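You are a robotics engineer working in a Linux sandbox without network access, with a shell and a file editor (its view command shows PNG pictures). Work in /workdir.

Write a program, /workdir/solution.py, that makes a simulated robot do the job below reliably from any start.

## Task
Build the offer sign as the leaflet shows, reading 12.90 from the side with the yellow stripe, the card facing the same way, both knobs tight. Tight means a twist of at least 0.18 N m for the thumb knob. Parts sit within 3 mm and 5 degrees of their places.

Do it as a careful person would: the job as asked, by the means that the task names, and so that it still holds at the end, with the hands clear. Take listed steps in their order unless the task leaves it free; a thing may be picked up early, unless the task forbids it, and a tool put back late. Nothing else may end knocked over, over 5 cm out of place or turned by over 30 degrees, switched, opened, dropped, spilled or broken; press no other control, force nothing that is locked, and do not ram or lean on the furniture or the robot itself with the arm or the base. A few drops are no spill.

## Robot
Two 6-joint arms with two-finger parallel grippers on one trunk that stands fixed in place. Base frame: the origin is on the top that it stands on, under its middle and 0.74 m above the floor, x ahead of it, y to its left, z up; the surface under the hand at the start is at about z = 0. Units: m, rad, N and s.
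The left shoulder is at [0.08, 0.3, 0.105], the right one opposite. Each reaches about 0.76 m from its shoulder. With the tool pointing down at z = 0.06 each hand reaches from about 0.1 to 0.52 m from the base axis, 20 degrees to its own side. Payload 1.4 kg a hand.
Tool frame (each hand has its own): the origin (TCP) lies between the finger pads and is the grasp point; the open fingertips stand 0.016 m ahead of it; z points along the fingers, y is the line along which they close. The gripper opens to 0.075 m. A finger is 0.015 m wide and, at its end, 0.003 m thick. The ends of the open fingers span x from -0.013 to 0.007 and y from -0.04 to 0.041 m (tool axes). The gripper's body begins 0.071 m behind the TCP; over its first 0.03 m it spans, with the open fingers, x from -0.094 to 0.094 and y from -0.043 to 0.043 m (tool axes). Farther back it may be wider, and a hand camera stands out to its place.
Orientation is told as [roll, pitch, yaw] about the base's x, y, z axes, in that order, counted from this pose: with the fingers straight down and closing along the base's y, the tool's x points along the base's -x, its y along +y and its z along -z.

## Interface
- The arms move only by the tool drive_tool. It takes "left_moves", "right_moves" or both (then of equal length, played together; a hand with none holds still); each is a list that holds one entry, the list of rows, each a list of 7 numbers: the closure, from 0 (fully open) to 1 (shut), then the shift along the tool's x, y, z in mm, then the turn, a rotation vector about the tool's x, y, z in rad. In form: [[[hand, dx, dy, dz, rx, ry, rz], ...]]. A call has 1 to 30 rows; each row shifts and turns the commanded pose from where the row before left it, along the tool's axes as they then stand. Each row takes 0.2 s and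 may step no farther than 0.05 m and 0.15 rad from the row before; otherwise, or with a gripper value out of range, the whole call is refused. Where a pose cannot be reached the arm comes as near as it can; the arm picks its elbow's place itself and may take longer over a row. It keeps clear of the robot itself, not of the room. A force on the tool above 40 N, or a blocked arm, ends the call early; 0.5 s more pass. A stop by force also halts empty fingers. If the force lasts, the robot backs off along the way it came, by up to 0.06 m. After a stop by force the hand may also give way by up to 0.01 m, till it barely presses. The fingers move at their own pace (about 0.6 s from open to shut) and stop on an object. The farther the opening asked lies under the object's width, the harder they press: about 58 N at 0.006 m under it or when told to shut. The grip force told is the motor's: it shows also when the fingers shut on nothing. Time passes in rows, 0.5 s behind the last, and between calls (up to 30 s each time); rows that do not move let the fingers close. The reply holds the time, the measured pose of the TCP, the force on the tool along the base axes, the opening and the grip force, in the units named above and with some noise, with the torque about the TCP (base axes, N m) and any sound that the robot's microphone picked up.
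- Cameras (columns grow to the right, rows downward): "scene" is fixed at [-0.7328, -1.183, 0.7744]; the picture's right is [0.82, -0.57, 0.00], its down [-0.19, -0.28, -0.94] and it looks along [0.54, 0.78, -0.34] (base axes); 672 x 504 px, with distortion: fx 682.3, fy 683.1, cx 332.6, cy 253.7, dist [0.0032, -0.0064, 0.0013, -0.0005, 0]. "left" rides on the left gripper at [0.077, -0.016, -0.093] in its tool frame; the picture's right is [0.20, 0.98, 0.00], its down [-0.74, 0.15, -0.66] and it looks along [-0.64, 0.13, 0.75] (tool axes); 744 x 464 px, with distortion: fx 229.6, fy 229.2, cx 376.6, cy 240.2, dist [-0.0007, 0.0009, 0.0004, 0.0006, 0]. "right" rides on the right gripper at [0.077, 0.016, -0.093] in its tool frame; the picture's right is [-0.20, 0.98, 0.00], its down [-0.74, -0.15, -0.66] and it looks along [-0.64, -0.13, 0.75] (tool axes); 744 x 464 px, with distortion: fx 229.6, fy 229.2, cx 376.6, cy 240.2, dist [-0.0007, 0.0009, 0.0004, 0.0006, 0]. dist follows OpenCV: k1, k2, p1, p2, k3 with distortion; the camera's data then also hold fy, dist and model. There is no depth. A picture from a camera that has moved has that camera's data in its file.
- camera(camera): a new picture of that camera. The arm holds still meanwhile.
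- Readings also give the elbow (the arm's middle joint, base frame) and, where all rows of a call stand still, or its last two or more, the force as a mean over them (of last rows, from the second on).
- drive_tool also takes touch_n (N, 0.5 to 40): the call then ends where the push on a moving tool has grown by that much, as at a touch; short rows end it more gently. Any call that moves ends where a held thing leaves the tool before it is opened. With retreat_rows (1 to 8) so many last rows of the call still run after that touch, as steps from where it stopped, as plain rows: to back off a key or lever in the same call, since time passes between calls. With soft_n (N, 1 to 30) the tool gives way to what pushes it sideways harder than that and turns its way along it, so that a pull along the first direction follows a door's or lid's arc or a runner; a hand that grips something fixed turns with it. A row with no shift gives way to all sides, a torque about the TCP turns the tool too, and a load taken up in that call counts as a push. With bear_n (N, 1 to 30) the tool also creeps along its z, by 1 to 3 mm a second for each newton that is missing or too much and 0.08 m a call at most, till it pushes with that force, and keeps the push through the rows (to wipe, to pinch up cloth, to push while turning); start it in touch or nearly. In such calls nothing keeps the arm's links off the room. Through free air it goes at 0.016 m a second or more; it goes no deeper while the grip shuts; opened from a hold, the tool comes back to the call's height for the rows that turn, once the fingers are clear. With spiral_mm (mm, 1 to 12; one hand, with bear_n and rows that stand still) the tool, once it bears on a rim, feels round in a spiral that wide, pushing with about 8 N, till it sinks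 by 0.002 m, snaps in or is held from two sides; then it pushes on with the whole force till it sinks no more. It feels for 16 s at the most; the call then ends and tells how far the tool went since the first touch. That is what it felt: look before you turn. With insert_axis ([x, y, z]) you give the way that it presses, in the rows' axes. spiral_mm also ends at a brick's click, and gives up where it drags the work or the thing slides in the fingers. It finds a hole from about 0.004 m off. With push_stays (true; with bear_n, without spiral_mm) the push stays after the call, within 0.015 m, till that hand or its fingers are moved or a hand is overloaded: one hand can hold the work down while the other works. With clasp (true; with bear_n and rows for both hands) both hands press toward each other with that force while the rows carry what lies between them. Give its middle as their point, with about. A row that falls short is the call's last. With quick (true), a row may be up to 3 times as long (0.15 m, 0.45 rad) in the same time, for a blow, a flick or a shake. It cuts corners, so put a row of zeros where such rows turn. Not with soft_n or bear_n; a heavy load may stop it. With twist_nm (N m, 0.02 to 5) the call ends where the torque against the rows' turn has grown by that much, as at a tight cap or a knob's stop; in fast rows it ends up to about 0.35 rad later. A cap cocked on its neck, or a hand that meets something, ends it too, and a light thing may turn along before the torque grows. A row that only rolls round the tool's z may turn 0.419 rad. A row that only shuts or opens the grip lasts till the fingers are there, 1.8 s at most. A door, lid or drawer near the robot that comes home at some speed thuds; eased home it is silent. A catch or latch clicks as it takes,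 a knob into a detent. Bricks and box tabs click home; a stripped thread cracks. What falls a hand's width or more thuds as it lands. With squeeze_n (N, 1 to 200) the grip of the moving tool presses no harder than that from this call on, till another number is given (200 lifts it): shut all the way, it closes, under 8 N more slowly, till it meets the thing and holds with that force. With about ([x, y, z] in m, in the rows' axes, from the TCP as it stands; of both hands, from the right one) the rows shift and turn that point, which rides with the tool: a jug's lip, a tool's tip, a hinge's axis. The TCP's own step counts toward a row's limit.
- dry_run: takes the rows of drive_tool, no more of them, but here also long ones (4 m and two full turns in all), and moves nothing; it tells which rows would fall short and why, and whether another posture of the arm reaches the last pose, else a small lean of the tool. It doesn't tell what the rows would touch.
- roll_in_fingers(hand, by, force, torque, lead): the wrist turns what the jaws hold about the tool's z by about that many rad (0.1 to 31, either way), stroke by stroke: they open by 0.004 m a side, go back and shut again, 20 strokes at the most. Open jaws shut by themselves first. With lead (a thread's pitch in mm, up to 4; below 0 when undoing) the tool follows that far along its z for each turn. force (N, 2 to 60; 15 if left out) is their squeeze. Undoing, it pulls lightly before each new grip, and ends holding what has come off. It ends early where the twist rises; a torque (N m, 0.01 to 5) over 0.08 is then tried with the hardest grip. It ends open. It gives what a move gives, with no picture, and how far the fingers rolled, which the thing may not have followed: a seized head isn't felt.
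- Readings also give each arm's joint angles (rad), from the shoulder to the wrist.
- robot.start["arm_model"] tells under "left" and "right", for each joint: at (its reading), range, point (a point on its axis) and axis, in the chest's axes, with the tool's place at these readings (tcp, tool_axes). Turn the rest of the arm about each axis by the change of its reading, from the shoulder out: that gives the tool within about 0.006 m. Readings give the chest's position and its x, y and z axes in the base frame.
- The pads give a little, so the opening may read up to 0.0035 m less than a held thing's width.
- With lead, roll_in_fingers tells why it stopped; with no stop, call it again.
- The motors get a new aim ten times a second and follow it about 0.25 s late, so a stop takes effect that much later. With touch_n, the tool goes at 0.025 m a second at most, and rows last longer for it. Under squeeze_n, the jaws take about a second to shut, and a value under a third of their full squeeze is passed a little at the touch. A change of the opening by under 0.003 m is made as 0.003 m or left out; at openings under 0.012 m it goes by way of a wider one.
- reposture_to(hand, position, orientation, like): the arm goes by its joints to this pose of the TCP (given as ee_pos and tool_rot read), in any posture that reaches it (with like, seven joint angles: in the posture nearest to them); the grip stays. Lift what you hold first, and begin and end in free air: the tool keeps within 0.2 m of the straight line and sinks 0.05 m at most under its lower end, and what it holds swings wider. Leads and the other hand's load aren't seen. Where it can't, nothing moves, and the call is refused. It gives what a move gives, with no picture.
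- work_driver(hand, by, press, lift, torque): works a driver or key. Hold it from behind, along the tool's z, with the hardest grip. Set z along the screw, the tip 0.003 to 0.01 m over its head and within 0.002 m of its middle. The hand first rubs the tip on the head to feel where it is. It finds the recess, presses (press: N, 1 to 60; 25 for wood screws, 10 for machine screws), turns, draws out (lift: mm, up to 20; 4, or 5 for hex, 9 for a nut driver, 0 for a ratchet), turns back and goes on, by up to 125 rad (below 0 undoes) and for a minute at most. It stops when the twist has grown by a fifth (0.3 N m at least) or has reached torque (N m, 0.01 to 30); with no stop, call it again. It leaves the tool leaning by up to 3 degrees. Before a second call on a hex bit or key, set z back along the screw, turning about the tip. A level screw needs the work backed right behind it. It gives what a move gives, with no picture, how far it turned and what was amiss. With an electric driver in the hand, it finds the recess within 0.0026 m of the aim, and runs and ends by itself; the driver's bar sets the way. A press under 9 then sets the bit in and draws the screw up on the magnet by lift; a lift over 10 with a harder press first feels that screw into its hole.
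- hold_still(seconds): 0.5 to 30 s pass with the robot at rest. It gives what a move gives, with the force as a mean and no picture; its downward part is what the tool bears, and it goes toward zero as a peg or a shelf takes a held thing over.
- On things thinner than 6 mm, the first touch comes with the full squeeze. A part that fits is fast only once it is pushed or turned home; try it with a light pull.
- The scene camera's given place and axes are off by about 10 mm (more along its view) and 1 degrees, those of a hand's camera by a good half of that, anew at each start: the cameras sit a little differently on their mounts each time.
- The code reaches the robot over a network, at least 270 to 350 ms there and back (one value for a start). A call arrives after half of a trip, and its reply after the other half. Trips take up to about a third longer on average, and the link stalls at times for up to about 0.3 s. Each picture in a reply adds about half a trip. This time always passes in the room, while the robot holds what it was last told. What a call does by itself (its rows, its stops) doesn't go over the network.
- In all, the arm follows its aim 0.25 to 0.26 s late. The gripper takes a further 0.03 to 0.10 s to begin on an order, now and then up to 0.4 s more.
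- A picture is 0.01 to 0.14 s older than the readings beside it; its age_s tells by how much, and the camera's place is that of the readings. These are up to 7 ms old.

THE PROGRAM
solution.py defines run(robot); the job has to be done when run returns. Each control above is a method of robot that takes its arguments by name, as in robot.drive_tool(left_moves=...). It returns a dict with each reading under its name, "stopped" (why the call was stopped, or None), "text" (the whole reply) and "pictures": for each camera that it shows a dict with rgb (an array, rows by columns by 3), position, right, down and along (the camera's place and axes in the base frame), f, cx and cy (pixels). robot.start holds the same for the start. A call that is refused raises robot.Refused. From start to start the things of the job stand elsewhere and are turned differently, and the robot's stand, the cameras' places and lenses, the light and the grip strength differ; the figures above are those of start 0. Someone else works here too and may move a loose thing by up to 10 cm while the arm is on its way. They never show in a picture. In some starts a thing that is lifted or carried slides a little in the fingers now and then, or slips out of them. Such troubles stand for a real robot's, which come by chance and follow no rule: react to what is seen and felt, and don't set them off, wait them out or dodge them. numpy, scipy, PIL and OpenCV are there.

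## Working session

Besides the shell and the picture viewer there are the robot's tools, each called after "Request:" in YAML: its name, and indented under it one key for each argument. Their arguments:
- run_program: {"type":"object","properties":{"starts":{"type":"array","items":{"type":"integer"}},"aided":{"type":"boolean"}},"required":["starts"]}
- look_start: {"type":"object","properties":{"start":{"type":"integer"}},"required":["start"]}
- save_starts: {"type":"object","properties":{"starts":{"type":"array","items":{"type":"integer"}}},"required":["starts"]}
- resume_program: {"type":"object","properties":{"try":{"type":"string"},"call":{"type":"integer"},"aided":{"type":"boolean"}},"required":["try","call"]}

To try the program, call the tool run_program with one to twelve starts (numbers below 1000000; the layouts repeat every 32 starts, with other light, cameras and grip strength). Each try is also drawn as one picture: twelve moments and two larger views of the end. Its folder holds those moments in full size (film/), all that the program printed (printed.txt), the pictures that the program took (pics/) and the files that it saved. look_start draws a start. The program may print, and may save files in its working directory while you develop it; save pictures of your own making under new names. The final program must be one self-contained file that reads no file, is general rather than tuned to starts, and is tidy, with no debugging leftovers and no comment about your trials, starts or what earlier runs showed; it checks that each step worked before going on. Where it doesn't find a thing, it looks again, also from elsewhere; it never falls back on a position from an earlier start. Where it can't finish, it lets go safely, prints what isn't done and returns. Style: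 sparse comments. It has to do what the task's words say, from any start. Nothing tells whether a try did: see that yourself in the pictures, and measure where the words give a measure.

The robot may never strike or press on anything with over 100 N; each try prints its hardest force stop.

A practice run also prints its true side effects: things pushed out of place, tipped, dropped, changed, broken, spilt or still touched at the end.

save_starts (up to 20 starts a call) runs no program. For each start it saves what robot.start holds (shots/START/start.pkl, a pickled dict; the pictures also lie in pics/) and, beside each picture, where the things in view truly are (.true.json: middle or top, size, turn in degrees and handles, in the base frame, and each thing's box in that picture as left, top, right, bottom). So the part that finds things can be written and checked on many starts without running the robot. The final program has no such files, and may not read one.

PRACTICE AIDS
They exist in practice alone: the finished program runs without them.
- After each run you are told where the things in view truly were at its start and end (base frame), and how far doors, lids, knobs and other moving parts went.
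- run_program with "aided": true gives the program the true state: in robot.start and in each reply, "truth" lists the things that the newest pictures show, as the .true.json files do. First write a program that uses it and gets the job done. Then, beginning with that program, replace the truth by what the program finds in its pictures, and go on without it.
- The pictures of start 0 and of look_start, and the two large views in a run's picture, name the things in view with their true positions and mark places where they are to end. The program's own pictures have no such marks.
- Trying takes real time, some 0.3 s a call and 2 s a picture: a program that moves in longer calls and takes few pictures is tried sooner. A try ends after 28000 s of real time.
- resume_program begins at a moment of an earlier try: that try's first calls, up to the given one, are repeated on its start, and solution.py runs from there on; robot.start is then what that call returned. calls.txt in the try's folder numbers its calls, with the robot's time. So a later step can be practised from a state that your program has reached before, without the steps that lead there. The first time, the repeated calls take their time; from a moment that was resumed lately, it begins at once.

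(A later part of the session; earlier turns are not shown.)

```bash
cd /workdir && cat > /tmp/e.py <<'E'
import sys;sys.path.insert(0,'/workdir/tools')
from ed import *
rep('c_','''        return frame(abs(turns[..., 2, :]) @ self.size[:, None] / 2 * EZ, turns)''','''        return frame(-(turns[..., 2, :] @ self.edges[:, :3].T).min(-1, keepdims=True) * EZ, turns)''')
sub('c_','def rests_of','def open_fingers','''def rests_of(shape):
    """The turns in which a shape may be found on the table, but for its yaw and for half turns."""
    if shape is POST:
        return rot(1, np.array([QUARTER]))
    if shape is CARD:
        return rot(0, np.array([-QUARTER]))
    if shape is KNOB:
        return rot(0, np.array([0, 0.75, QUARTER, np.pi]))
    if shape in TILES.values():
        return np.array([np.eye(3), rot(0, -QUARTER), rot(1, QUARTER)])
    return UPRIGHT if shape is HOLDER else rot(0, np.array([0, QUARTER]))


def stances_of(shape):
    """The turns in which a shape may be set down: the usual ones, and all."""
    turns = rests_of(shape)[:, None] @ HALF_TURNS
    return turns[0, turns[0, :, 2, 2] > -0.5], turns[abs(turns[..., 2, :]).max(-1) > 0.99]


''')
rep('k_','grid([0], [0], [-0.005, -0.007])','grid([0], [0], [-0.005, -0.007, 0.002])')
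rep('k_','thing.shape.resting(turns.reshape(-1, 3, 3))','thing.shape.resting(turns)')
sub('k_','    def plan(self','    def set_down_options','''    def handy_spots(self, thing, turns, ahead, variety):
        """Free spots, the cheapest first, with what it costs to go on from them; ahead tells that for each grasp."""
        spots = self.free_spots(thing, turns)
        onward = np.full(len(spots), np.inf)
        for arm, costs in ahead.items():
            among = grasps_of(thing.shape).various(costs, variety)
            ways = costs[among] + self.hold_costs(arm, thing, lifted(spots), among)
            onward = np.minimum(onward, ways.min(1, initial=np.inf))
        order = np.argsort(onward)[:np.isfinite(onward).sum()]
        return spots[order], onward[order]

    def misgivings(self, arm, tools):
        """Extra cost for grasps like those that have been tried already."""
        return sum(ramp(norm(between(tool, tools) * [8, 8, 8, 1, 1, 1]), 0.6, 0.1) for each, tool in self.tried if each is arm)

    def plan(self, thing, seats, by_table=False):
        """A plan that takes a thing to one of seats, or else one that sets it down where it is fewer grasps from them."""
        grasps = grasps_of(thing.shape)
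        fetch = {arm: grasps.costs + self.misgivings(arm, thing.T @ grasps.poses)
                 + self.hold_costs(arm, thing, lifted(thing.T)) for arm in self.arms}
        bring = {arm: np.array([seat.cost + self.hold_costs(arm, thing, seat.poses()) for seat in seats])
                 for arm in self.arms}
        totals = {arm: fetch[arm] + bring[arm].min(0) for arm in self.arms}
        direct = self.best_plan(thing, [(totals[arm][k], arm, k, seats[bring[arm][:, k].argmin()])
                                        for arm in self.arms for k in np.argsort(totals[arm])[:60] if not by_table])
        ahead = {arm: grasps.costs + costs.min(0) for arm, costs in bring.items()}
        upright, floor = thing.T[2, 2] > 0.9, min(map(np.min, ahead.values()))
        if thing.shape in IN_HOLDER and upright or direct and direct.cost < floor + 1.3:
            return direct
        if min(map(np.min, fetch.values())) == np.inf:
            return None
        usual, any_way = stances_of(thing.shape)
        for turns, variety in [(usual, 10)] + 2 * [(usual if upright else any_way, 40)]:
            spots, onward = self.handy_spots(thing, turns, ahead, variety)
            for k in range(0, len(spots), 60):
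                options = self.set_down_options(thing, fetch, spots[k:k + 60], 2 * onward[k:k + 60])
                plan = self.best_plan(thing, [o for o in options if not direct or o[0] + 0.5 < 2 * direct.cost])
                if plan or direct:
                    return plan or direct
            among, few = grasps.various(grasps.costs + RNG.uniform(0, 0.05, len(grasps.costs)), 300), slice(0, 200, 4)
            for arm in self.arms:
                ways = onward[few, None] + self.hold_costs(arm, thing, lifted(spots[few]), among)
                ahead[arm] = np.full(len(grasps.costs), np.inf)
                ahead[arm][among] = grasps.costs[among] + ways.min(0, initial=np.inf)
        return direct

''')
rep('m_','''        self.built, self.trusted, self.unread = set(), set(), set()''','''        self.built, self.trusted, self.unread, self.tried = set(), set(), set(), []''')
rep('m_','''        self.drive.line(arm, thing.T @ grasp, push=0)
''','''        start = arm.tool()
        self.drive.line(arm, thing.T @ grasp, push=0)
        if norm(pos(arm.tool()) - pos(thing.T @ grasp)) > 0.011:
            self.drive.line(arm, start, push=0)
            raise Trouble(f"the hand does not get to the {thing.name}")
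''')
rep('m_','''        self.park(self.other(arm))
        drive.grip(arm, plan.width + OPENING)''','''        self.tried.append((arm, thing.T @ plan.grasp))
        self.park(self.other(arm))
        drive.grip(arm, plan.width + OPENING)''')
rep('r_','self.trusted, lost = set(), []','self.trusted, self.tried, lost = set(), [], []')
rep('r_','for turns in (rests_of(thing.shape)[:1], rests_of(thing.shape)[:, None] @ HALF_TURNS):','for turns in stances_of(thing.shape):')
rep('p_','SINKING = np.array([0.5, 0.5, 0.6, 0, 0, 0]) * 1e-3','SINKING = np.array([0, 0, 0.6, 0, 0, 0]) * 1e-3')
E
python /tmp/e.py && cat > dev/addlay.py <<'E'
from off import *
import json,re
L=json.load(open('/workdir/data/layouts.json'))
for f in sorted(glob.glob('/workdir/runs/*_start*/s0.pkl')):
    s=int(re.search(r'start(\d+)',f)[1])%32
    if str(s) in L: continue
    try: j=restore(f)
    except Exception as e: print(f,e);continue
    L[str(s)]=[{k:(list(map(float,v)) if k=='centre' else v) for k,v in t.items() if k in('name','centre','yaw')} for t in j.truth];print('added',s,len(L[str(s)]))
json.dump(L,open('/workdir/data/layouts.json','w'));print(sorted(map(int,L)))
E
export OMP_NUM_THREADS=1; python dev/addlay.py; cat > dev/lying.py <<'E'
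exec(open('/workdir/dev/plans.py').read().split('for s,th in')[0])
what=sys.argv[1]
for s in sys.argv[2:]:
    j=job_for(layouts()[s],Builder);b=j.base
    if what!='post':
        for p,x in zip(j.posts,(-.1,.1)): p.T=b.T@place(POST,x)
        j.rails[0].T=b.T@place(TILE_RAIL)
        for m in '.29': j.tile[m].T=b.T@place(TILES[m],TILE_PLACES[m])
    if what=='knob':
        for m in '10': j.tile[m].T=b.T@place(TILES[m],TILE_PLACES[m])
        for t in (*j.rails,j.card): t.T=b.T@place(t.shape)
    thing,S={'tile':(j.tile['1'],tile_seats(j.rails[0],'1')),'knob':(j.knobs[0],knob_seats(b,-.1)),'post':(j.posts[0],post_seats(b,-.1)),'rail':(j.rails[1],rail_seats(b,CARD_RAIL,[0,.015]))}[what]
    if what=='rail':
        for m in '10': j.tile[m].T=b.T@place(TILES[m],TILE_PLACES[m])
    turns=rests_of(KNOB)[1:] if what=='knob' else stances_of(thing.shape)[1]
    spots=j.free_spots(thing,turns[turns[:,2,2]<.9]);spots=spots[norm(pos(spots)-pos(b.T))<.25]
    for T in spots[:4]:
        thing.T=T;o=['%s z%s'%(r1(apply(inv(b.T),pos(T))[:2]),np.round(T[2,:3],1))];t0=time.time()
        for _ in range(6):
            p=j.plan(thing,S);o.append(desc(p))
            if p is None or p.seat.final: break
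            thing.T=p.seat.poses()[-1];o[-1]+=' up%.1f'%thing.T[2,2]
        print(s,'%.0fs'%(time.time()-t0),' > '.join(o),flush=True)
E
(timeout 550 python dev/lying.py tile 14 1 7 > /tmp/l1.txt 2>&1 &) ; timeout 550 python dev/lying.py knob 17 10 1 > /tmp/l2.txt 2>&1; cat /tmp/l1.txt /tmp/l2.txt
```

```text
added 10 19
added 14 19
added 15 21
added 17 19
[0, 1, 2, 3, 4, 5, 6, 7, 8, 9, 10, 11, 12, 13, 14, 15, 16, 17, 18, 19, 20, 30]
14 5s [190.0, -30.0] z[ 0. -1.  0.] > NONE
14 1s [-230.0, 75.0] z[-1.  0. -0.] > l2.0 w14 t45 (0,-2) up1.0 > l1.0 w14 t0 (-10,6)
14 5s [-55.0, 180.0] z[ 0.  0. -1.] > l4.6 w14 t37 (0,-12) up0.0 > l2.4 w14 t-45 (-10,-12) up1.0 > l1.0 w14 t0 (-10,6)
14 0s [-125.0, -135.0] z[1. 0. 0.] > NONE
1 5s [195.0, 5.0] z[ 0. -1.  0.] > NONE
1 4s [-225.0, -30.0] z[ 0.  0. -1.] > l5.4 w14 t37 (10,-12) up-0.0 > l3.1 w14 t-45 (-10,-2) up1.0 > r1.1 w14 t-37 (-10,13)
1 6s [-225.0, -30.0] z[-0.  0. -1.] > NONE
1 3s [160.0, -65.0] z[-1.  0. -0.] > r5.4 w14 t7 (10,-12) up-0.0 > r2.6 w14 t45 (0,-2) up1.0 > r1.1 w14 t-37 (-10,13)
7 4s [-145.0, -170.0] z[-1.  0. -0.] > l2.5 w14 t7 (10,-2) up-0.0 > l2.5 w14 t45 (0,-2) up1.0 > l1.1 w14 t-37 (-10,13)
7 1s [-110.0, 215.0] z[-1.  0. -0.] > l2.9 w14 t52 (0,7) up1.0 > l1.1 w14 t-29 (-10,13)
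7 1s [205.0, 40.0] z[0. 1. 0.] > r4.5 w31 t45 (0,6) up1.0 > l1.1 w14 t-37 (-10,13)
7 6s [205.0, 5.0] z[-0. -1. -0.] > NONE
17 2s [200.0, -30.0] z[0.  0.7 0.7] > r0.9 w28 t45 (0,5)
17 16s [-115.0, -135.0] z[ 0.  0. -1.] > NONE
17 2s [-45.0, -135.0] z[0.  0.7 0.7] > r0.2 w28 t37 (0,-1)
17 15s [-150.0, -135.0] z[ 0.  0. -1.] > NONE
10 2s [-80.0, -170.0] z[0.  0.7 0.7] > r0.2 w28 t-29 (0,-1)
10 2s [-115.0, 215.0] z[0.  0.7 0.7] > r0.4 w28 t-52 (0,-1)
10 2s [200.0, 75.0] z[0.  0.7 0.7] > r0.1 w28 t-29 (0,-4)
10 15s [200.0, 145.0] z[ 0.  0. -1.] > NONE
1 14s [195.0, 75.0] z[ 0.  0. -1.] > NONE
1 15s [-120.0, 145.0] z[ 0.  0. -1.] > NONE
1 3s [-190.0, -135.0] z[0. 1. 0.] > l1.6 w28 t82 (0,5)
1 2s [230.0, 5.0] z[0.  0.7 0.7] > r0.3 w28 t-52 (0,-1)
```

```bash
cd /workdir && cat > dev/x2.py <<'E'
exec(open('/workdir/dev/plans.py').read().split('for s,th in')[0])
j=job_for(layouts()['14'],Builder);b=j.base
for thing,R in ((j.tile['1'],rot(0,-QUARTER)),(j.tile['1'],np.eye(3)),(j.knobs[0],rot(0,np.pi)),(j.knobs[0],rot(0,QUARTER))):
    g=grasps_of(thing.shape);print(thing.name,len(g.costs),len(set(g.kinds)),R[2])
    spots=j.free_spots(thing,R[None])[:40]
    C=np.minimum(*[j.hold_costs(a,thing,lifted(spots)) for a in j.arms])
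    ok=np.isfinite(C).mean(0)
    z=g.poses[:,:3,2];el=np.round(np.degrees(np.arcsin(-z[:,2])));tips=np.round(apply(g.poses,TIP)*1000)
    for e in np.unique(el):
        m=(el==e)&(ok>0)&(g.widths>.02)
        if m.any(): print('  el',e,'n',m.sum(),'max share %.2f'%ok[m].max(),sorted({tuple(t.astype(int).tolist()[1:]) for t in tips[m]})[:12] if thing.shape is not KNOB else sorted(set(tips[m][:,2].tolist())))
E
export OMP_NUM_THREADS=1; python dev/x2.py
```

```text
tile 1816 192 [ 0. -1.  0.]
  el -45.0 n 4 max share 0.30 [(0, -12), (0, -2), (0, 7), (0, 13)]
  el -38.0 n 8 max share 0.38 [(0, -12), (0, -2), (0, 7), (0, 13)]
  el -30.0 n 16 max share 0.42 [(0, -12), (0, -2), (0, 7), (0, 13), (3, -12), (3, -2), (3, 7), (3, 13)]
  el -22.0 n 16 max share 0.42 [(0, -12), (0, -2), (0, 7), (0, 13), (3, -12), (3, -2), (3, 7), (3, 13)]
  el -15.0 n 16 max share 0.53 [(0, -12), (0, -2), (0, 7), (0, 13), (3, -12), (3, -2), (3, 7), (3, 13)]
  el -8.0 n 8 max share 0.53 [(3, -12), (3, -2), (3, 7), (3, 13)]
  el -0.0 n 8 max share 0.50 [(3, -12), (3, -2), (3, 7), (3, 13)]
  el 7.0 n 8 max share 0.47 [(3, -12), (3, -2), (3, 7), (3, 13)]
  el 15.0 n 16 max share 0.45 [(0, -12), (0, -2), (0, 7), (0, 13), (3, -12), (3, -2), (3, 7), (3, 13)]
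  el 23.0 n 16 max share 0.40 [(0, -12), (0, -2), (0, 7), (0, 13), (3, -12), (3, -2), (3, 7), (3, 13)]
  el 30.0 n 16 max share 0.33 [(0, -12), (0, -2), (0, 7), (0, 13), (3, -12), (3, -2), (3, 7), (3, 13)]
  el 37.0 n 8 max share 0.30 [(0, -12), (0, -2), (0, 7), (0, 13)]
  el 45.0 n 4 max share 0.25 [(0, -12), (0, -2), (0, 7), (0, 13)]
tile 1816 192 [0. 0. 1.]
  el 30.0 n 4 max share 0.20 [(-3, 13), (0, 13), (3, 13)]
  el 37.0 n 10 max share 0.30 [(0, -2), (0, 7), (0, 13), (3, -2), (3, 7), (3, 13)]
  el 38.0 n 10 max share 0.40 [(-3, -2), (-3, 7), (-3, 13), (0, -2), (0, 7), (0, 13)]
  el 45.0 n 32 max share 0.40 [(-3, -12), (-3, -2), (-3, 7), (-3, 13), (0, -12), (0, -2), (0, 7), (0, 13), (3, -12), (3, -2), (3, 7), (3, 13)]
  el 52.0 n 16 max share 0.42 [(0, -12), (0, -2), (0, 7), (0, 13), (3, -12), (3, -2), (3, 7), (3, 13)]
  el 53.0 n 16 max share 0.47 [(-3, -12), (-3, -2), (-3, 7), (-3, 13), (0, -12), (0, -2), (0, 7), (0, 13)]
  el 60.0 n 44 max share 0.47 [(-3, -12), (-3, -2), (-3, 7), (-3, 13), (0, -12), (0, -2), (0, 7), (0, 13), (3, -12), (3, -2), (3, 7), (3, 13)]
  el 68.0 n 44 max share 0.47 [(-3, -12), (-3, -2), (-3, 7), (-3, 13), (0, -12), (0, -2), (0, 7), (0, 13), (3, -12), (3, -2), (3, 7), (3, 13)]
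  el 75.0 n 44 max share 0.53 [(-3, -12), (-3, -2), (-3, 7), (-3, 13), (0, -12), (0, -2), (0, 7), (0, 13), (3, -12), (3, -2), (3, 7), (3, 13)]
  el 82.0 n 48 max share 0.55 [(-3, -12), (-3, -2), (-3, 7), (-3, 13), (0, -12), (0, -2), (0, 7), (0, 13), (3, -12), (3, -2), (3, 7), (3, 13)]
  el 90.0 n 24 max share 0.47 [(-3, -12), (-3, -2), (-3, 7), (-3, 13), (0, -12), (0, -2), (0, 7), (0, 13), (3, -12), (3, -2), (3, 7), (3, 13)]
knob 2136 1152 [ 0.  0. -1.]
  el -90.0 n 24 max share 0.55 [5.0]
  el -83.0 n 24 max share 0.57 [5.0]
  el -82.0 n 24 max share 0.57 [5.0]
  el -75.0 n 48 max share 0.60 [5.0]
  el -68.0 n 48 max share 0.55 [5.0]
  el -60.0 n 48 max share 0.50 [5.0]
  el -53.0 n 24 max share 0.40 [5.0]
  el -52.0 n 24 max share 0.45 [5.0]
knob 2136 1152 [0. 1. 0.]
  el -52.0 n 2 max share 0.10 [5.0]
  el -45.0 n 4 max share 0.25 [5.0]
  el -38.0 n 6 max share 0.30 [5.0]
  el -30.0 n 6 max share 0.35 [5.0]
  el -22.0 n 10 max share 0.38 [5.0]
  el -15.0 n 20 max share 0.45 [-2.0, 5.0]
  el -8.0 n 20 max share 0.53 [-2.0, 5.0]
  el -0.0 n 20 max share 0.50 [-2.0, 5.0]
  el 8.0 n 30 max share 0.47 [-4.0, -2.0, 5.0]
  el 15.0 n 30 max share 0.50 [-4.0, -2.0, 5.0]
  el 23.0 n 30 max share 0.45 [-4.0, -2.0, 5.0]
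  el 30.0 n 18 max share 0.40 [-4.0, -2.0, 5.0]
  el 38.0 n 18 max share 0.33 [-4.0, -2.0, 5.0]
  el 45.0 n 12 max share 0.25 [-4.0, -2.0, 5.0]
  el 53.0 n 3 max share 0.15 [-4.0, -2.0]
```

```bash
cd /workdir && cat > /tmp/e.py <<'E'
import sys;sys.path.insert(0,'/workdir/tools')
from ed import *
rep('k_','for across in rot(2, np.arange(12) * np.pi / 12):','for across in rot(2, np.arange(6) * np.pi / 6):')
sub('k_','    def handy_spots','    def misgivings','''    def onward_costs(self, thing, spots, ahead, regrasps):
        """What it costs to go on from each spot, by way of so many other spots at most; ahead tells it for each grasp."""
        grasps, onward, tables = grasps_of(thing.shape), np.full(len(spots), np.inf), []
        for arm, costs in ahead.items():
            among = np.r_[grasps.various(costs, 10), grasps.various(grasps.costs, 600 if regrasps else 0)]
            tables.append((costs[among], grasps.costs[among] + 3, self.hold_costs(arm, thing, lifted(spots), among)))
        for straight, again, holds in tables * (1 + 2 * regrasps):
            held = np.minimum(straight, again + (onward[:, None] + holds).min(0, initial=np.inf) if regrasps else np.inf)
            onward = np.minimum(onward, (held + holds).min(1, initial=np.inf))
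        return onward

''')
sub('k_','        if min(map(np.min, fetch.values()))','    def set_down_options','''        if min(map(np.min, fetch.values())) == np.inf:
            return None
        usual, any_way = stances_of(thing.shape)
        for turns, regrasps in ((usual, 0), (usual if upright else np.vstack([usual, usual, any_way]), 2)):
            spots = self.free_spots(thing, turns)[:300 if regrasps else 500]
            onward = self.onward_costs(thing, spots, ahead, regrasps)
            handy = np.argsort(onward)[:np.isfinite(onward).sum()]
            for k in range(0, len(handy), 60):
                options = self.set_down_options(thing, fetch, spots[handy[k:k + 60]], 2 * onward[handy[k:k + 60]])
                plan = self.best_plan(thing, [o for o in options if not direct or o[0] + 0.5 < 2 * direct.cost])
                if plan or direct:
                    return plan or direct
        return direct

''')
E
python /tmp/e.py; export OMP_NUM_THREADS=1; (timeout 550 python dev/lying.py tile 14 1 7 > /tmp/l1.txt 2>&1 &) ; timeout 550 python dev/lying.py knob 17 10 1 > /tmp/l2.txt 2>&1; cat /tmp/l1.txt /tmp/l2.txt
```

```text
14 11s [190.0, -30.0] z[ 0. -1.  0.] > r27.3 w31 t45 (0,-2) up-1.0 > r13.6 w14 t37 (0,-12) up-0.0 > r5.5 w14 t-37 (-10,-2) up1.0 > l1.0 w14 t0 (-10,6)
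14 1s [-230.0, 75.0] z[-1.  0. -0.] > l2.0 w14 t45 (0,-2) up1.0 > l1.0 w14 t0 (-10,6)
14 6s [-55.0, 180.0] z[ 0.  0. -1.] > l12.6 w14 t37 (0,-12) up-0.0 > l2.0 w14 t45 (0,-2) up1.0 > l1.0 w14 t0 (-10,6)
14 0s [-125.0, -135.0] z[1. 0. 0.] > NONE
1 1s [230.0, 75.0] z[ 1.  0. -0.] > r2.3 w14 t45 (0,6) up1.0 > r1.1 w14 t-37 (-10,13)
1 5s [55.0, -100.0] z[0. 1. 0.] > NONE
1 5s [-155.0, -100.0] z[-0. -1. -0.] > NONE
1 1s [195.0, 40.0] z[-1.  0.  0.] > l3.3 w14 t45 (0,6) up1.0 > r1.3 w14 t-37 (-10,13)
7 6s [-180.0, 145.0] z[-1.  0. -0.] > l11.6 w14 t-14 (10,-2) up0.0 > r3.1 w14 t45 (0,-12) up1.0 > l1.0 w14 t-37 (-10,13)
7 7s [-145.0, 110.0] z[-1.  0.  0.] > l12.4 w14 t-22 (10,-12) up-0.0 > r2.2 w14 t45 (0,-2) up1.0 > l1.0 w14 t-37 (-10,13)
7 6s [-180.0, -135.0] z[ 1.  0. -0.] > l11.1 w14 t7 (-10,-12) up0.0 > l2.1 w14 t45 (0,-2) up1.0 > l1.0 w14 t-37 (-10,13)
7 1s [-110.0, 215.0] z[-1.  0. -0.] > l3.2 w14 t45 (0,-12) up1.0 > l1.0 w14 t-37 (-10,13)
17 1s [200.0, -30.0] z[0.  0.7 0.7] > r1.4 w28 t45 (0,-3)
17 16s [-115.0, -135.0] z[ 0.  0. -1.] > NONE
17 1s [-45.0, -135.0] z[0.  0.7 0.7] > r0.2 w28 t37 (0,-1)
17 15s [-150.0, -135.0] z[ 0.  0. -1.] > NONE
10 1s [60.0, -100.0] z[0.  0.7 0.7] > NONE
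10 16s [200.0, 145.0] z[ 0.  0. -1.] > NONE
10 1s [-185.0, -30.0] z[0. 1. 0.] > l0.3 w28 t52 (0,-1)
10 1s [130.0, 180.0] z[0.  0.7 0.7] > r0.3 w28 t37 (0,-1)
1 1s [-190.0, 145.0] z[0. 1. 0.] > l0.9 w28 t45 (0,-1)
1 1s [20.0, -135.0] z[0. 1. 0.] > r1.1 w28 t-90 (0,-1)
1 16s [-155.0, 75.0] z[ 0.  0. -1.] > NONE
1 2s [20.0, -100.0] z[0. 1. 0.] > r1.5 w28 t-90 (0,5)
```

```bash
cd /workdir && cat > dev/x2.py <<'E'
exec(open('/workdir/dev/plans.py').read().split('for s,th in')[0])
j=job_for(layouts()['1'],Builder);b=j.base
for p,x in zip(j.posts,(-.1,.1)): p.T=b.T@place(POST,x)
j.rails[0].T=b.T@place(TILE_RAIL)
for m in '.29': j.tile[m].T=b.T@place(TILES[m],TILE_PLACES[m])
for thing,S in ((j.tile['1'],tile_seats(j.rails[0],'1')),(j.knobs[0],knob_seats(b,-.1))):
    g=grasps_of(thing.shape)
    ahead={a:g.costs+np.array([j.hold_costs(a,thing,s.poses()) for s in S]).min(0) for a in j.arms}
    usual,anyw=stances_of(thing.shape);spots=j.free_spots(thing,np.vstack([usual,usual,anyw]))[:300]
    on=j.onward_costs(thing,spots,ahead,2)
    keys=np.round(spots[:,2,:3]).astype(int)
    for k in np.unique(keys,axis=0):
        m=(keys==k).all(1);print(thing.name,k,m.sum(),np.isfinite(on[m]).sum(),np.round(np.sort(on[m])[:8],1))
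E
export OMP_NUM_THREADS=1; python dev/x2.py
```

```text
tile [-1  0  0] 33 29 [5.6 5.7 5.7 5.8 5.8 5.8 5.8 5.9]
tile [ 0 -1  0] 29 0 [inf inf inf inf inf inf inf inf]
tile [ 0  0 -1] 36 34 [ 9.7  9.7  9.8 10.  10.  10.  10.  10.1]
tile [0 0 1] 142 138 [1.1 1.1 1.1 1.1 1.1 1.1 1.1 1.1]
tile [0 1 0] 30 0 [inf inf inf inf inf inf inf inf]
tile [1 0 0] 30 30 [5.6 5.6 5.8 5.9 5.9 5.9 6.  6.1]
knob [ 0 -1  0] 49 48 [0.1 0.1 0.2 0.2 0.3 0.3 0.3 0.3]
knob [ 0  0 -1] 68 0 [inf inf inf inf inf inf inf inf]
knob [0 0 1] 145 138 [0.1 0.1 0.1 0.1 0.1 0.1 0.1 0.1]
knob [0 1 0] 38 36 [0.1 0.1 0.2 0.2 0.2 0.2 0.2 0.3]
```

```bash
cd /workdir && cat > /tmp/e.py <<'E'
import sys;sys.path.insert(0,'/workdir/tools')
from ed import *
rep('k_','[-0.005, -0.007, 0.002]','[-0.005, -0.007, 0]')
rep('k_','grasps.various(grasps.costs, 600 if regrasps else 0)]','grasps.central[:None if regrasps else 0]]')
rep('k_','''kinds[fits]

''','''kinds[fits]
        self.central = self.various(norm(apply(self.poses, TIP) - shape.boxes[0, :3]), None)

''')
E
python /tmp/e.py; export OMP_NUM_THREADS=1; python dev/x2.py; (timeout 450 python dev/lying.py tile 14 1 7 > /tmp/l1.txt 2>&1 &) ; timeout 450 python dev/lying.py knob 17 10 1 > /tmp/l2.txt 2>&1; cat /tmp/l1.txt /tmp/l2.txt
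```

```text
tile [-1  0  0] 33 29 [4.5 4.6 4.6 4.7 4.7 4.7 4.8 4.8]
tile [ 0 -1  0] 29 29 [4.8 4.8 4.8 5.2 5.2 5.3 5.4 5.5]
tile [ 0  0 -1] 36 34 [7.7 7.8 7.8 7.8 7.8 7.9 8.  8. ]
tile [0 0 1] 142 138 [1.1 1.1 1.1 1.1 1.1 1.1 1.1 1.1]
tile [0 1 0] 30 28 [4.9 4.9 5.5 5.5 5.6 5.6 5.6 5.7]
tile [1 0 0] 30 30 [4.4 4.6 4.8 4.9 4.9 4.9 4.9 4.9]
knob [ 0 -1  0] 49 49 [0.1 0.1 0.2 0.2 0.2 0.2 0.2 0.3]
knob [ 0  0 -1] 68 65 [4.4 4.4 4.4 4.4 4.5 4.5 4.5 4.5]
knob [0 0 1] 145 139 [0.3 0.3 0.3 0.3 0.3 0.3 0.3 0.3]
knob [0 1 0] 38 36 [0.1 0.1 0.2 0.2 0.2 0.2 0.2 0.2]
14 5s [190.0, -30.0] z[ 0. -1.  0.] > l9.9 w31 t7 (0,7) up-0.0 > l2.6 w31 t45 (0,-2) up1.0 > l1.0 w14 t0 (-10,6)
14 1s [-230.0, 75.0] z[-1.  0. -0.] > l2.0 w14 t45 (0,-2) up1.0 > l1.0 w14 t0 (-10,6)
14 6s [-55.0, 180.0] z[ 0.  0. -1.] > l10.7 w14 t37 (0,-12) up-0.0 > l2.0 w14 t45 (0,-2) up1.0 > l1.0 w14 t0 (-10,6)
14 0s [-125.0, -135.0] z[1. 0. 0.] > NONE
1 6s [-155.0, 110.0] z[ 0.  0. -1.] > l13.0 w14 t-45 (-10,-2) up0.0 > l3.4 w14 t-52 (0,-2) up1.0 > r1.1 w14 t-37 (-10,13)
1 1s [-120.0, 110.0] z[1. 0. 0.] > l3.8 w14 t45 (0,-12) up1.0 > r1.4 w14 t-37 (-10,13)
1 1s [55.0, -100.0] z[ 1.  0. -0.] > l3.0 w14 t45 (0,6) up1.0 > r1.4 w14 t-37 (-10,13)
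1 1s [-190.0, -30.0] z[ 0. -1.  0.] > r3.9 w31 t45 (0,-12) up1.0 > r1.1 w14 t-37 (-10,13)
7 6s [-110.0, 215.0] z[-0. -1. -0.] > l10.6 w31 t-7 (0,-12) up0.0 > l2.9 w31 t45 (0,-2) up1.0 > l1.0 w14 t-37 (-10,13)
7 6s [100.0, 215.0] z[-1.  0. -0.] > l9.4 w14 t-14 (10,-2) up0.0 > l3.2 w14 t45 (0,-12) up1.0 > l1.2 w14 t-29 (-10,13)
7 6s [-180.0, -135.0] z[-0. -1. -0.] > l10.5 w31 t-7 (0,7) up-0.0 > l2.5 w31 t52 (0,13) up1.0 > l1.0 w14 t-37 (-10,13)
7 6s [-110.0, -135.0] z[-0.  0. -1.] > l10.6 w14 t37 (10,-12) up-0.0 > l2.4 w14 t45 (0,-2) up1.0 > l1.0 w14 t-37 (-10,13)
17 1s [200.0, -30.0] z[0.  0.7 0.7] > r1.4 w28 t45 (0,-3)
17 46s [-115.0, -135.0] z[ 0.  0. -1.] > r9.2 w28 t14 (0,3) up-1.0 > r9.2 w28 t-22 (0,3) up-1.0 > r1.6 w28 t45 (0,3) up0.0 > r0.2 w28 t-90 (0,3)
17 1s [-45.0, -135.0] z[0.  0.7 0.7] > r0.2 w28 t37 (0,-1)
17 46s [-150.0, -135.0] z[ 0.  0. -1.] > l9.3 w28 t-37 (0,3) up-1.0 > l9.3 w28 t-37 (0,3) up-1.0 > r2.0 w28 t45 (0,3) up-0.0 > r0.2 w28 t-90 (0,3)
10 1s [95.0, 180.0] z[0. 1. 0.] > r0.3 w28 t-52 (0,-1)
10 15s [165.0, 110.0] z[0. 1. 0.] > r0.5 w28 t30 (0,3) up-0.0 > r0.2 w28 t-90 (0,3)
10 1s [60.0, -100.0] z[0.  0.7 0.7] > NONE
10 1s [165.0, 5.0] z[0.  0.7 0.7] > r0.2 w28 t-29 (0,-1)
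1 29s [195.0, 40.0] z[ 0.  0. -1.] > r9.2 w28 t-22 (0,3) up-1.0 > l1.5 w28 t45 (0,3) up0.0 > l0.1 w28 t-52 (0,-1)
1 15s [-225.0, -30.0] z[ 0.  0. -1.] > l1.5 w28 t45 (0,3) up0.0 > l0.1 w28 t-52 (0,-1)
1 1s [55.0, -100.0] z[0. 1. 0.] > l1.0 w28 t-90 (0,-1)
1 1s [-50.0, -100.0] z[0.  0.7 0.7] > l0.2 w28 t-52 (0,-1)
```

```bash
cd /workdir && export OMP_NUM_THREADS=1; (timeout 560 python dev/plans.py 0 1 2 3 4 5 6 7 8 9 10 > /tmp/p1.txt 2>&1 &) ; timeout 560 python dev/plans.py 11 12 13 14 15 16 17 18 19 20 30 > /tmp/p2.txt 2>&1; sleep 15; cat /tmp/p1.txt /tmp/p2.txt | sed 's/ w[0-9]* t/ t/g; s/ ([-0-9,]*)//g' | cut -c1-330
```

```text
0 36s P:l0.2 t-37 | P:l0.2 t-22 | TR:l1.8 t29 d10 | .:l1.3 t0 | 2:r2.0 t-7 > l0.8 t14 | 9:l1.4 t14 > l0.7 t-7 | 1:l1.2 t-29 | 0:l1.8 t0 > l0.9 t7 | CR:l0.8 t-37 | C:l0.4 t-29 | TOP:l5.9 t-14 > l1.4 t-22 | K:l0.3 t-22 | K:l0.8 t22 > l0.2 t-30
  early knob NONE
1 19s P:l0.5 t-37 | P:r0.3 t-37 | TR:l2.3 t-37 d35 | .:r0.1 t-14 | 2:r1.6 t-14 > l0.7 t-7 | 9:r0.5 t-7 | 1:r1.1 t-37 | 0:r1.6 t-30 > r0.8 t0 | CR:l0.7 t-30 d15 | C:r0.3 t-37 | TOP:l0.9 t-45 | K:NONE | K:l0.8 t-30
  early top rail l6.8 t30
2 12s P:l0.2 t-37 | P:l0.3 t-30 | TR:l2.6 t-37 d35 | .:l0.3 t0 | 2:l1.7 t0 > l0.8 t14 | 9:l1.4 t0 > l0.7 t-7 | 1:l1.0 t-37 | 0:l1.8 t-30 > l0.9 t7 | CR:l1.0 t-37 | C:l0.4 t-29 | TOP:l1.4 t-30 | K:l0.9 t30 | K:l0.3 t-29
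3 15s P:r0.4 t-37 | P:r0.3 t-37 | TR:l2.0 t-37 d35 | .:r1.1 t22 | 2:r1.6 t-22 > l0.7 t-7 | 9:r0.4 t-7 | 1:r1.1 t-37 | 0:r2.0 t29 > r0.8 t0 | CR:l0.9 t-29 d15 | C:r0.2 t-37 | TOP:l0.9 t-45 | K:l0.2 t-22 | K:r0.3 t-22
  early top rail RAKE l c0.7 p55 len110 push0
  early top rail RAKE l c0.6 p27 len110 push0
  early top rail RAKE l c2.8 p22 len49 push2
4 34s P:l0.2 t-37 | P:l0.3 t-22 | TR:l2.1 t-37 d35 | .:l0.2 t-14 | 2:NONE | 9:l0.6 t-7 | 1:l1.0 t-37 | 0:l0.9 t0 | CR:l1.3 t-29 d15 | C:l0.1 t-37 | TOP:l1.2 t-22 | K:l0.3 t-22 | K:l0.8 t22 > l0.2 t-30
5 13s P:l0.3 t-37 | P:l0.4 t-37 | TR:l1.8 t-37 d35 | .:r1.0 t14 | 2:r1.0 t-22 > l0.5 t-7 | 9:r1.3 t-14 | 1:r1.5 t-37 | 0:r1.9 t-22 > l0.8 t-37 | CR:l0.6 t-29 d15 | C:l0.2 t-37 | TOP:l1.1 t-29 | K:l0.3 t-30 | K:l0.3 t-22
  early knob RAKE l c2.3 p45 len110 push0
6 19s P:l0.4 t-37 | P:l0.4 t-37 | TR:l1.7 t30 d10 | .:l1.3 t0 | 2:r1.4 t0 > l0.7 t0 | 9:r1.4 t14 > l0.6 t-7 | 1:l1.2 t-37 | 0:l2.1 t-37 > l0.8 t0 | CR:l1.7 t-37 | C:r0.6 t-29 | TOP:l6.6 t-45 > l1.5 t30 | K:l0.7 t-37 | K:l0.3 t-22
  early top rail RAKE l c-0.2 p22 len109 push0
7 13s P:l0.2 t-37 | P:l0.2 t-22 | TR:l2.1 t-37 d35 | .:l0.4 t-22 > l0.1 t-14 | 2:l3.4 t-22 > l1.7 t-14 | 9:l1.5 t7 | 1:l1.1 t-37 | 0:l1.6 t0 > l0.8 t0 | CR:l1.3 t-30 d15 | C:l0.1 t-37 | TOP:l1.1 t-22 | K:l0.4 t-22 | K:l0.3 t-30
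30 24s P:r0.3 t-37 | P:r0.5 t-37 | TR:r2.5 t22 d20 | .:r0.5 t-37 | 2:l1.5 t-37 > r0.6 t-7 | 9:r5.6 t-59 > r1.0 t14 | 1:r2.0 t0 > r1.0 t0 | 0:r1.1 t-37 | CR:r1.0 t-37 | C:r0.6 t-30 | TOP:l3.4 t-14 > r1.0 t22 | K:r0.2 t-22 | K:r0.6 t29 > r0.2 t-22
11 10s P:l0.2 t-37 | P:l0.3 t-30 | TR:l2.6 t-37 d35 | .:l1.3 t0 | 2:l1.7 t-14 | 9:l1.1 t7 | 1:l1.2 t-37 | 0:l0.9 t7 | CR:l0.7 t-37 | C:l0.4 t-29 | TOP:l5.8 t14 > l1.3 t-29 | K:l0.2 t-22 | K:l0.6 t-37
12 14s P:l0.4 t-37 | P:r0.3 t-37 | TR:l2.0 t-37 d35 | .:r0.1 t-14 | 2:r1.7 t-14 | 9:r1.0 t22 > r0.4 t-7 | 1:r1.9 t-29 | 0:r0.8 t0 | CR:l0.7 t-30 d15 | C:r0.2 t-37 | TOP:l1.0 t-45 | K:l0.1 t-22 | K:r0.2 t-22
13 16s P:l0.4 t-37 | P:r0.3 t-37 | TR:l2.0 t-37 d35 | .:r0.3 t0 > r0.1 t-14 | 2:r1.7 t-22 > l0.7 t-7 | 9:r0.5 t-7 | 1:r1.1 t-37 | 0:r1.0 t0 | CR:l0.7 t-30 d15 | C:r0.3 t-37 | TOP:l1.0 t-22 | K:r0.5 t-30 | K:r0.3 t-22
16 13s P:r0.3 t-37 | P:r0.3 t-30 | TR:r2.8 t-30 d60 | .:r0.3 t-7 | 2:r1.8 t-14 | 9:r0.7 t-7 | 1:r2.0 t14 > r1.0 t-37 | 0:r1.6 t0 > r0.8 t0 | CR:l0.9 t-30 d15 | C:r0.2 t-37 | TOP:l1.2 t-45 | K:l0.3 t-29 | K:r0.2 t-30
18 12s P:l0.4 t-30 | P:l0.4 t-37 | TR:l1.9 t-37 d35 | .:l0.7 t-22 | 2:r1.5 t22 > l0.6 t-7 | 9:r3.7 t-29 > l1.8 t-14 | 1:l1.5 t0 | 0:l0.8 t-37 | CR:l0.7 t-37 | C:l0.2 t-37 | TOP:l1.0 t-45 | K:l0.3 t-30 | K:l0.2 t37
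19 14s P:r0.4 t-37 | P:r0.2 t-37 | TR:l2.0 t-37 d35 | .:r0.2 t-14 | 2:r1.7 t-14 | 9:r0.8 t0 > r0.4 t-7 | 1:r2.1 t-22 | 0:r0.8 t0 | CR:l0.7 t-30 d15 | C:r0.1 t-37 | TOP:l1.1 t-22 | K:l0.2 t-30 | K:r0.3 t-22
20 17s P:l0.3 t-37 | P:r0.3 t-37 | TR:l1.8 t30 d20 | .:r0.6 t-37 > l0.1 t-14 | 2:r1.0 t0 > l0.4 t-7 | 9:r0.7 t-7 | 1:r1.7 t-29 | 0:r2.2 t0 > l0.9 t-37 | CR:l0.6 t-29 d15 | C:l0.2 t-37 | TOP:l0.8 t-22 | K:l0.4 t-22 | K:l0.3 t-30
14 16s P:l0.3 t-37 | P:r0.4 t-37 | TR:l1.9 t30 d20 | .:r0.3 t-30 | 2:r1.1 t0 > l0.4 t-7 | 9:r1.6 t-30 > r0.7 t-7 | 1:r2.2 t0 > l1.0 t0 | 0:r1.0 t-7 | CR:l0.6 t-29 d15 | C:l0.2 t-37 | TOP:l0.8 t-22 | K:l0.7 t37 | K:r0.5 t-37
15 13s P:l0.3 t-30 | P:l0.3 t-37 | TR:l1.8 t-37 d35 | .:l0.4 t22 > l0.1 t-14 | 2:l0.8 t-7 | 9:r3.6 t-14 > l1.8 t-14 | 1:r2.1 t-14 > l1.0 t0 | 0:l1.1 t-37 | CR:l0.7 t-37 | C:l0.2 t-37 | TOP:l0.9 t-45 | K:l0.3 t-30 | K:l0.1 t-22
17 11s P:r0.3 t-37 | P:r0.3 t-30 | TR:l2.5 t-30 d60 | .:r0.6 t-14 | 2:r3.5 t22 > l1.5 t-14 | 9:r1.8 t7 | 1:r1.0 t-37 | 0:r0.8 t0 | CR:r1.2 t-37 d15 | C:r0.2 t-37 | TOP:l1.1 t-45 | K:l0.3 t-29 | K:r0.5 t-29
```

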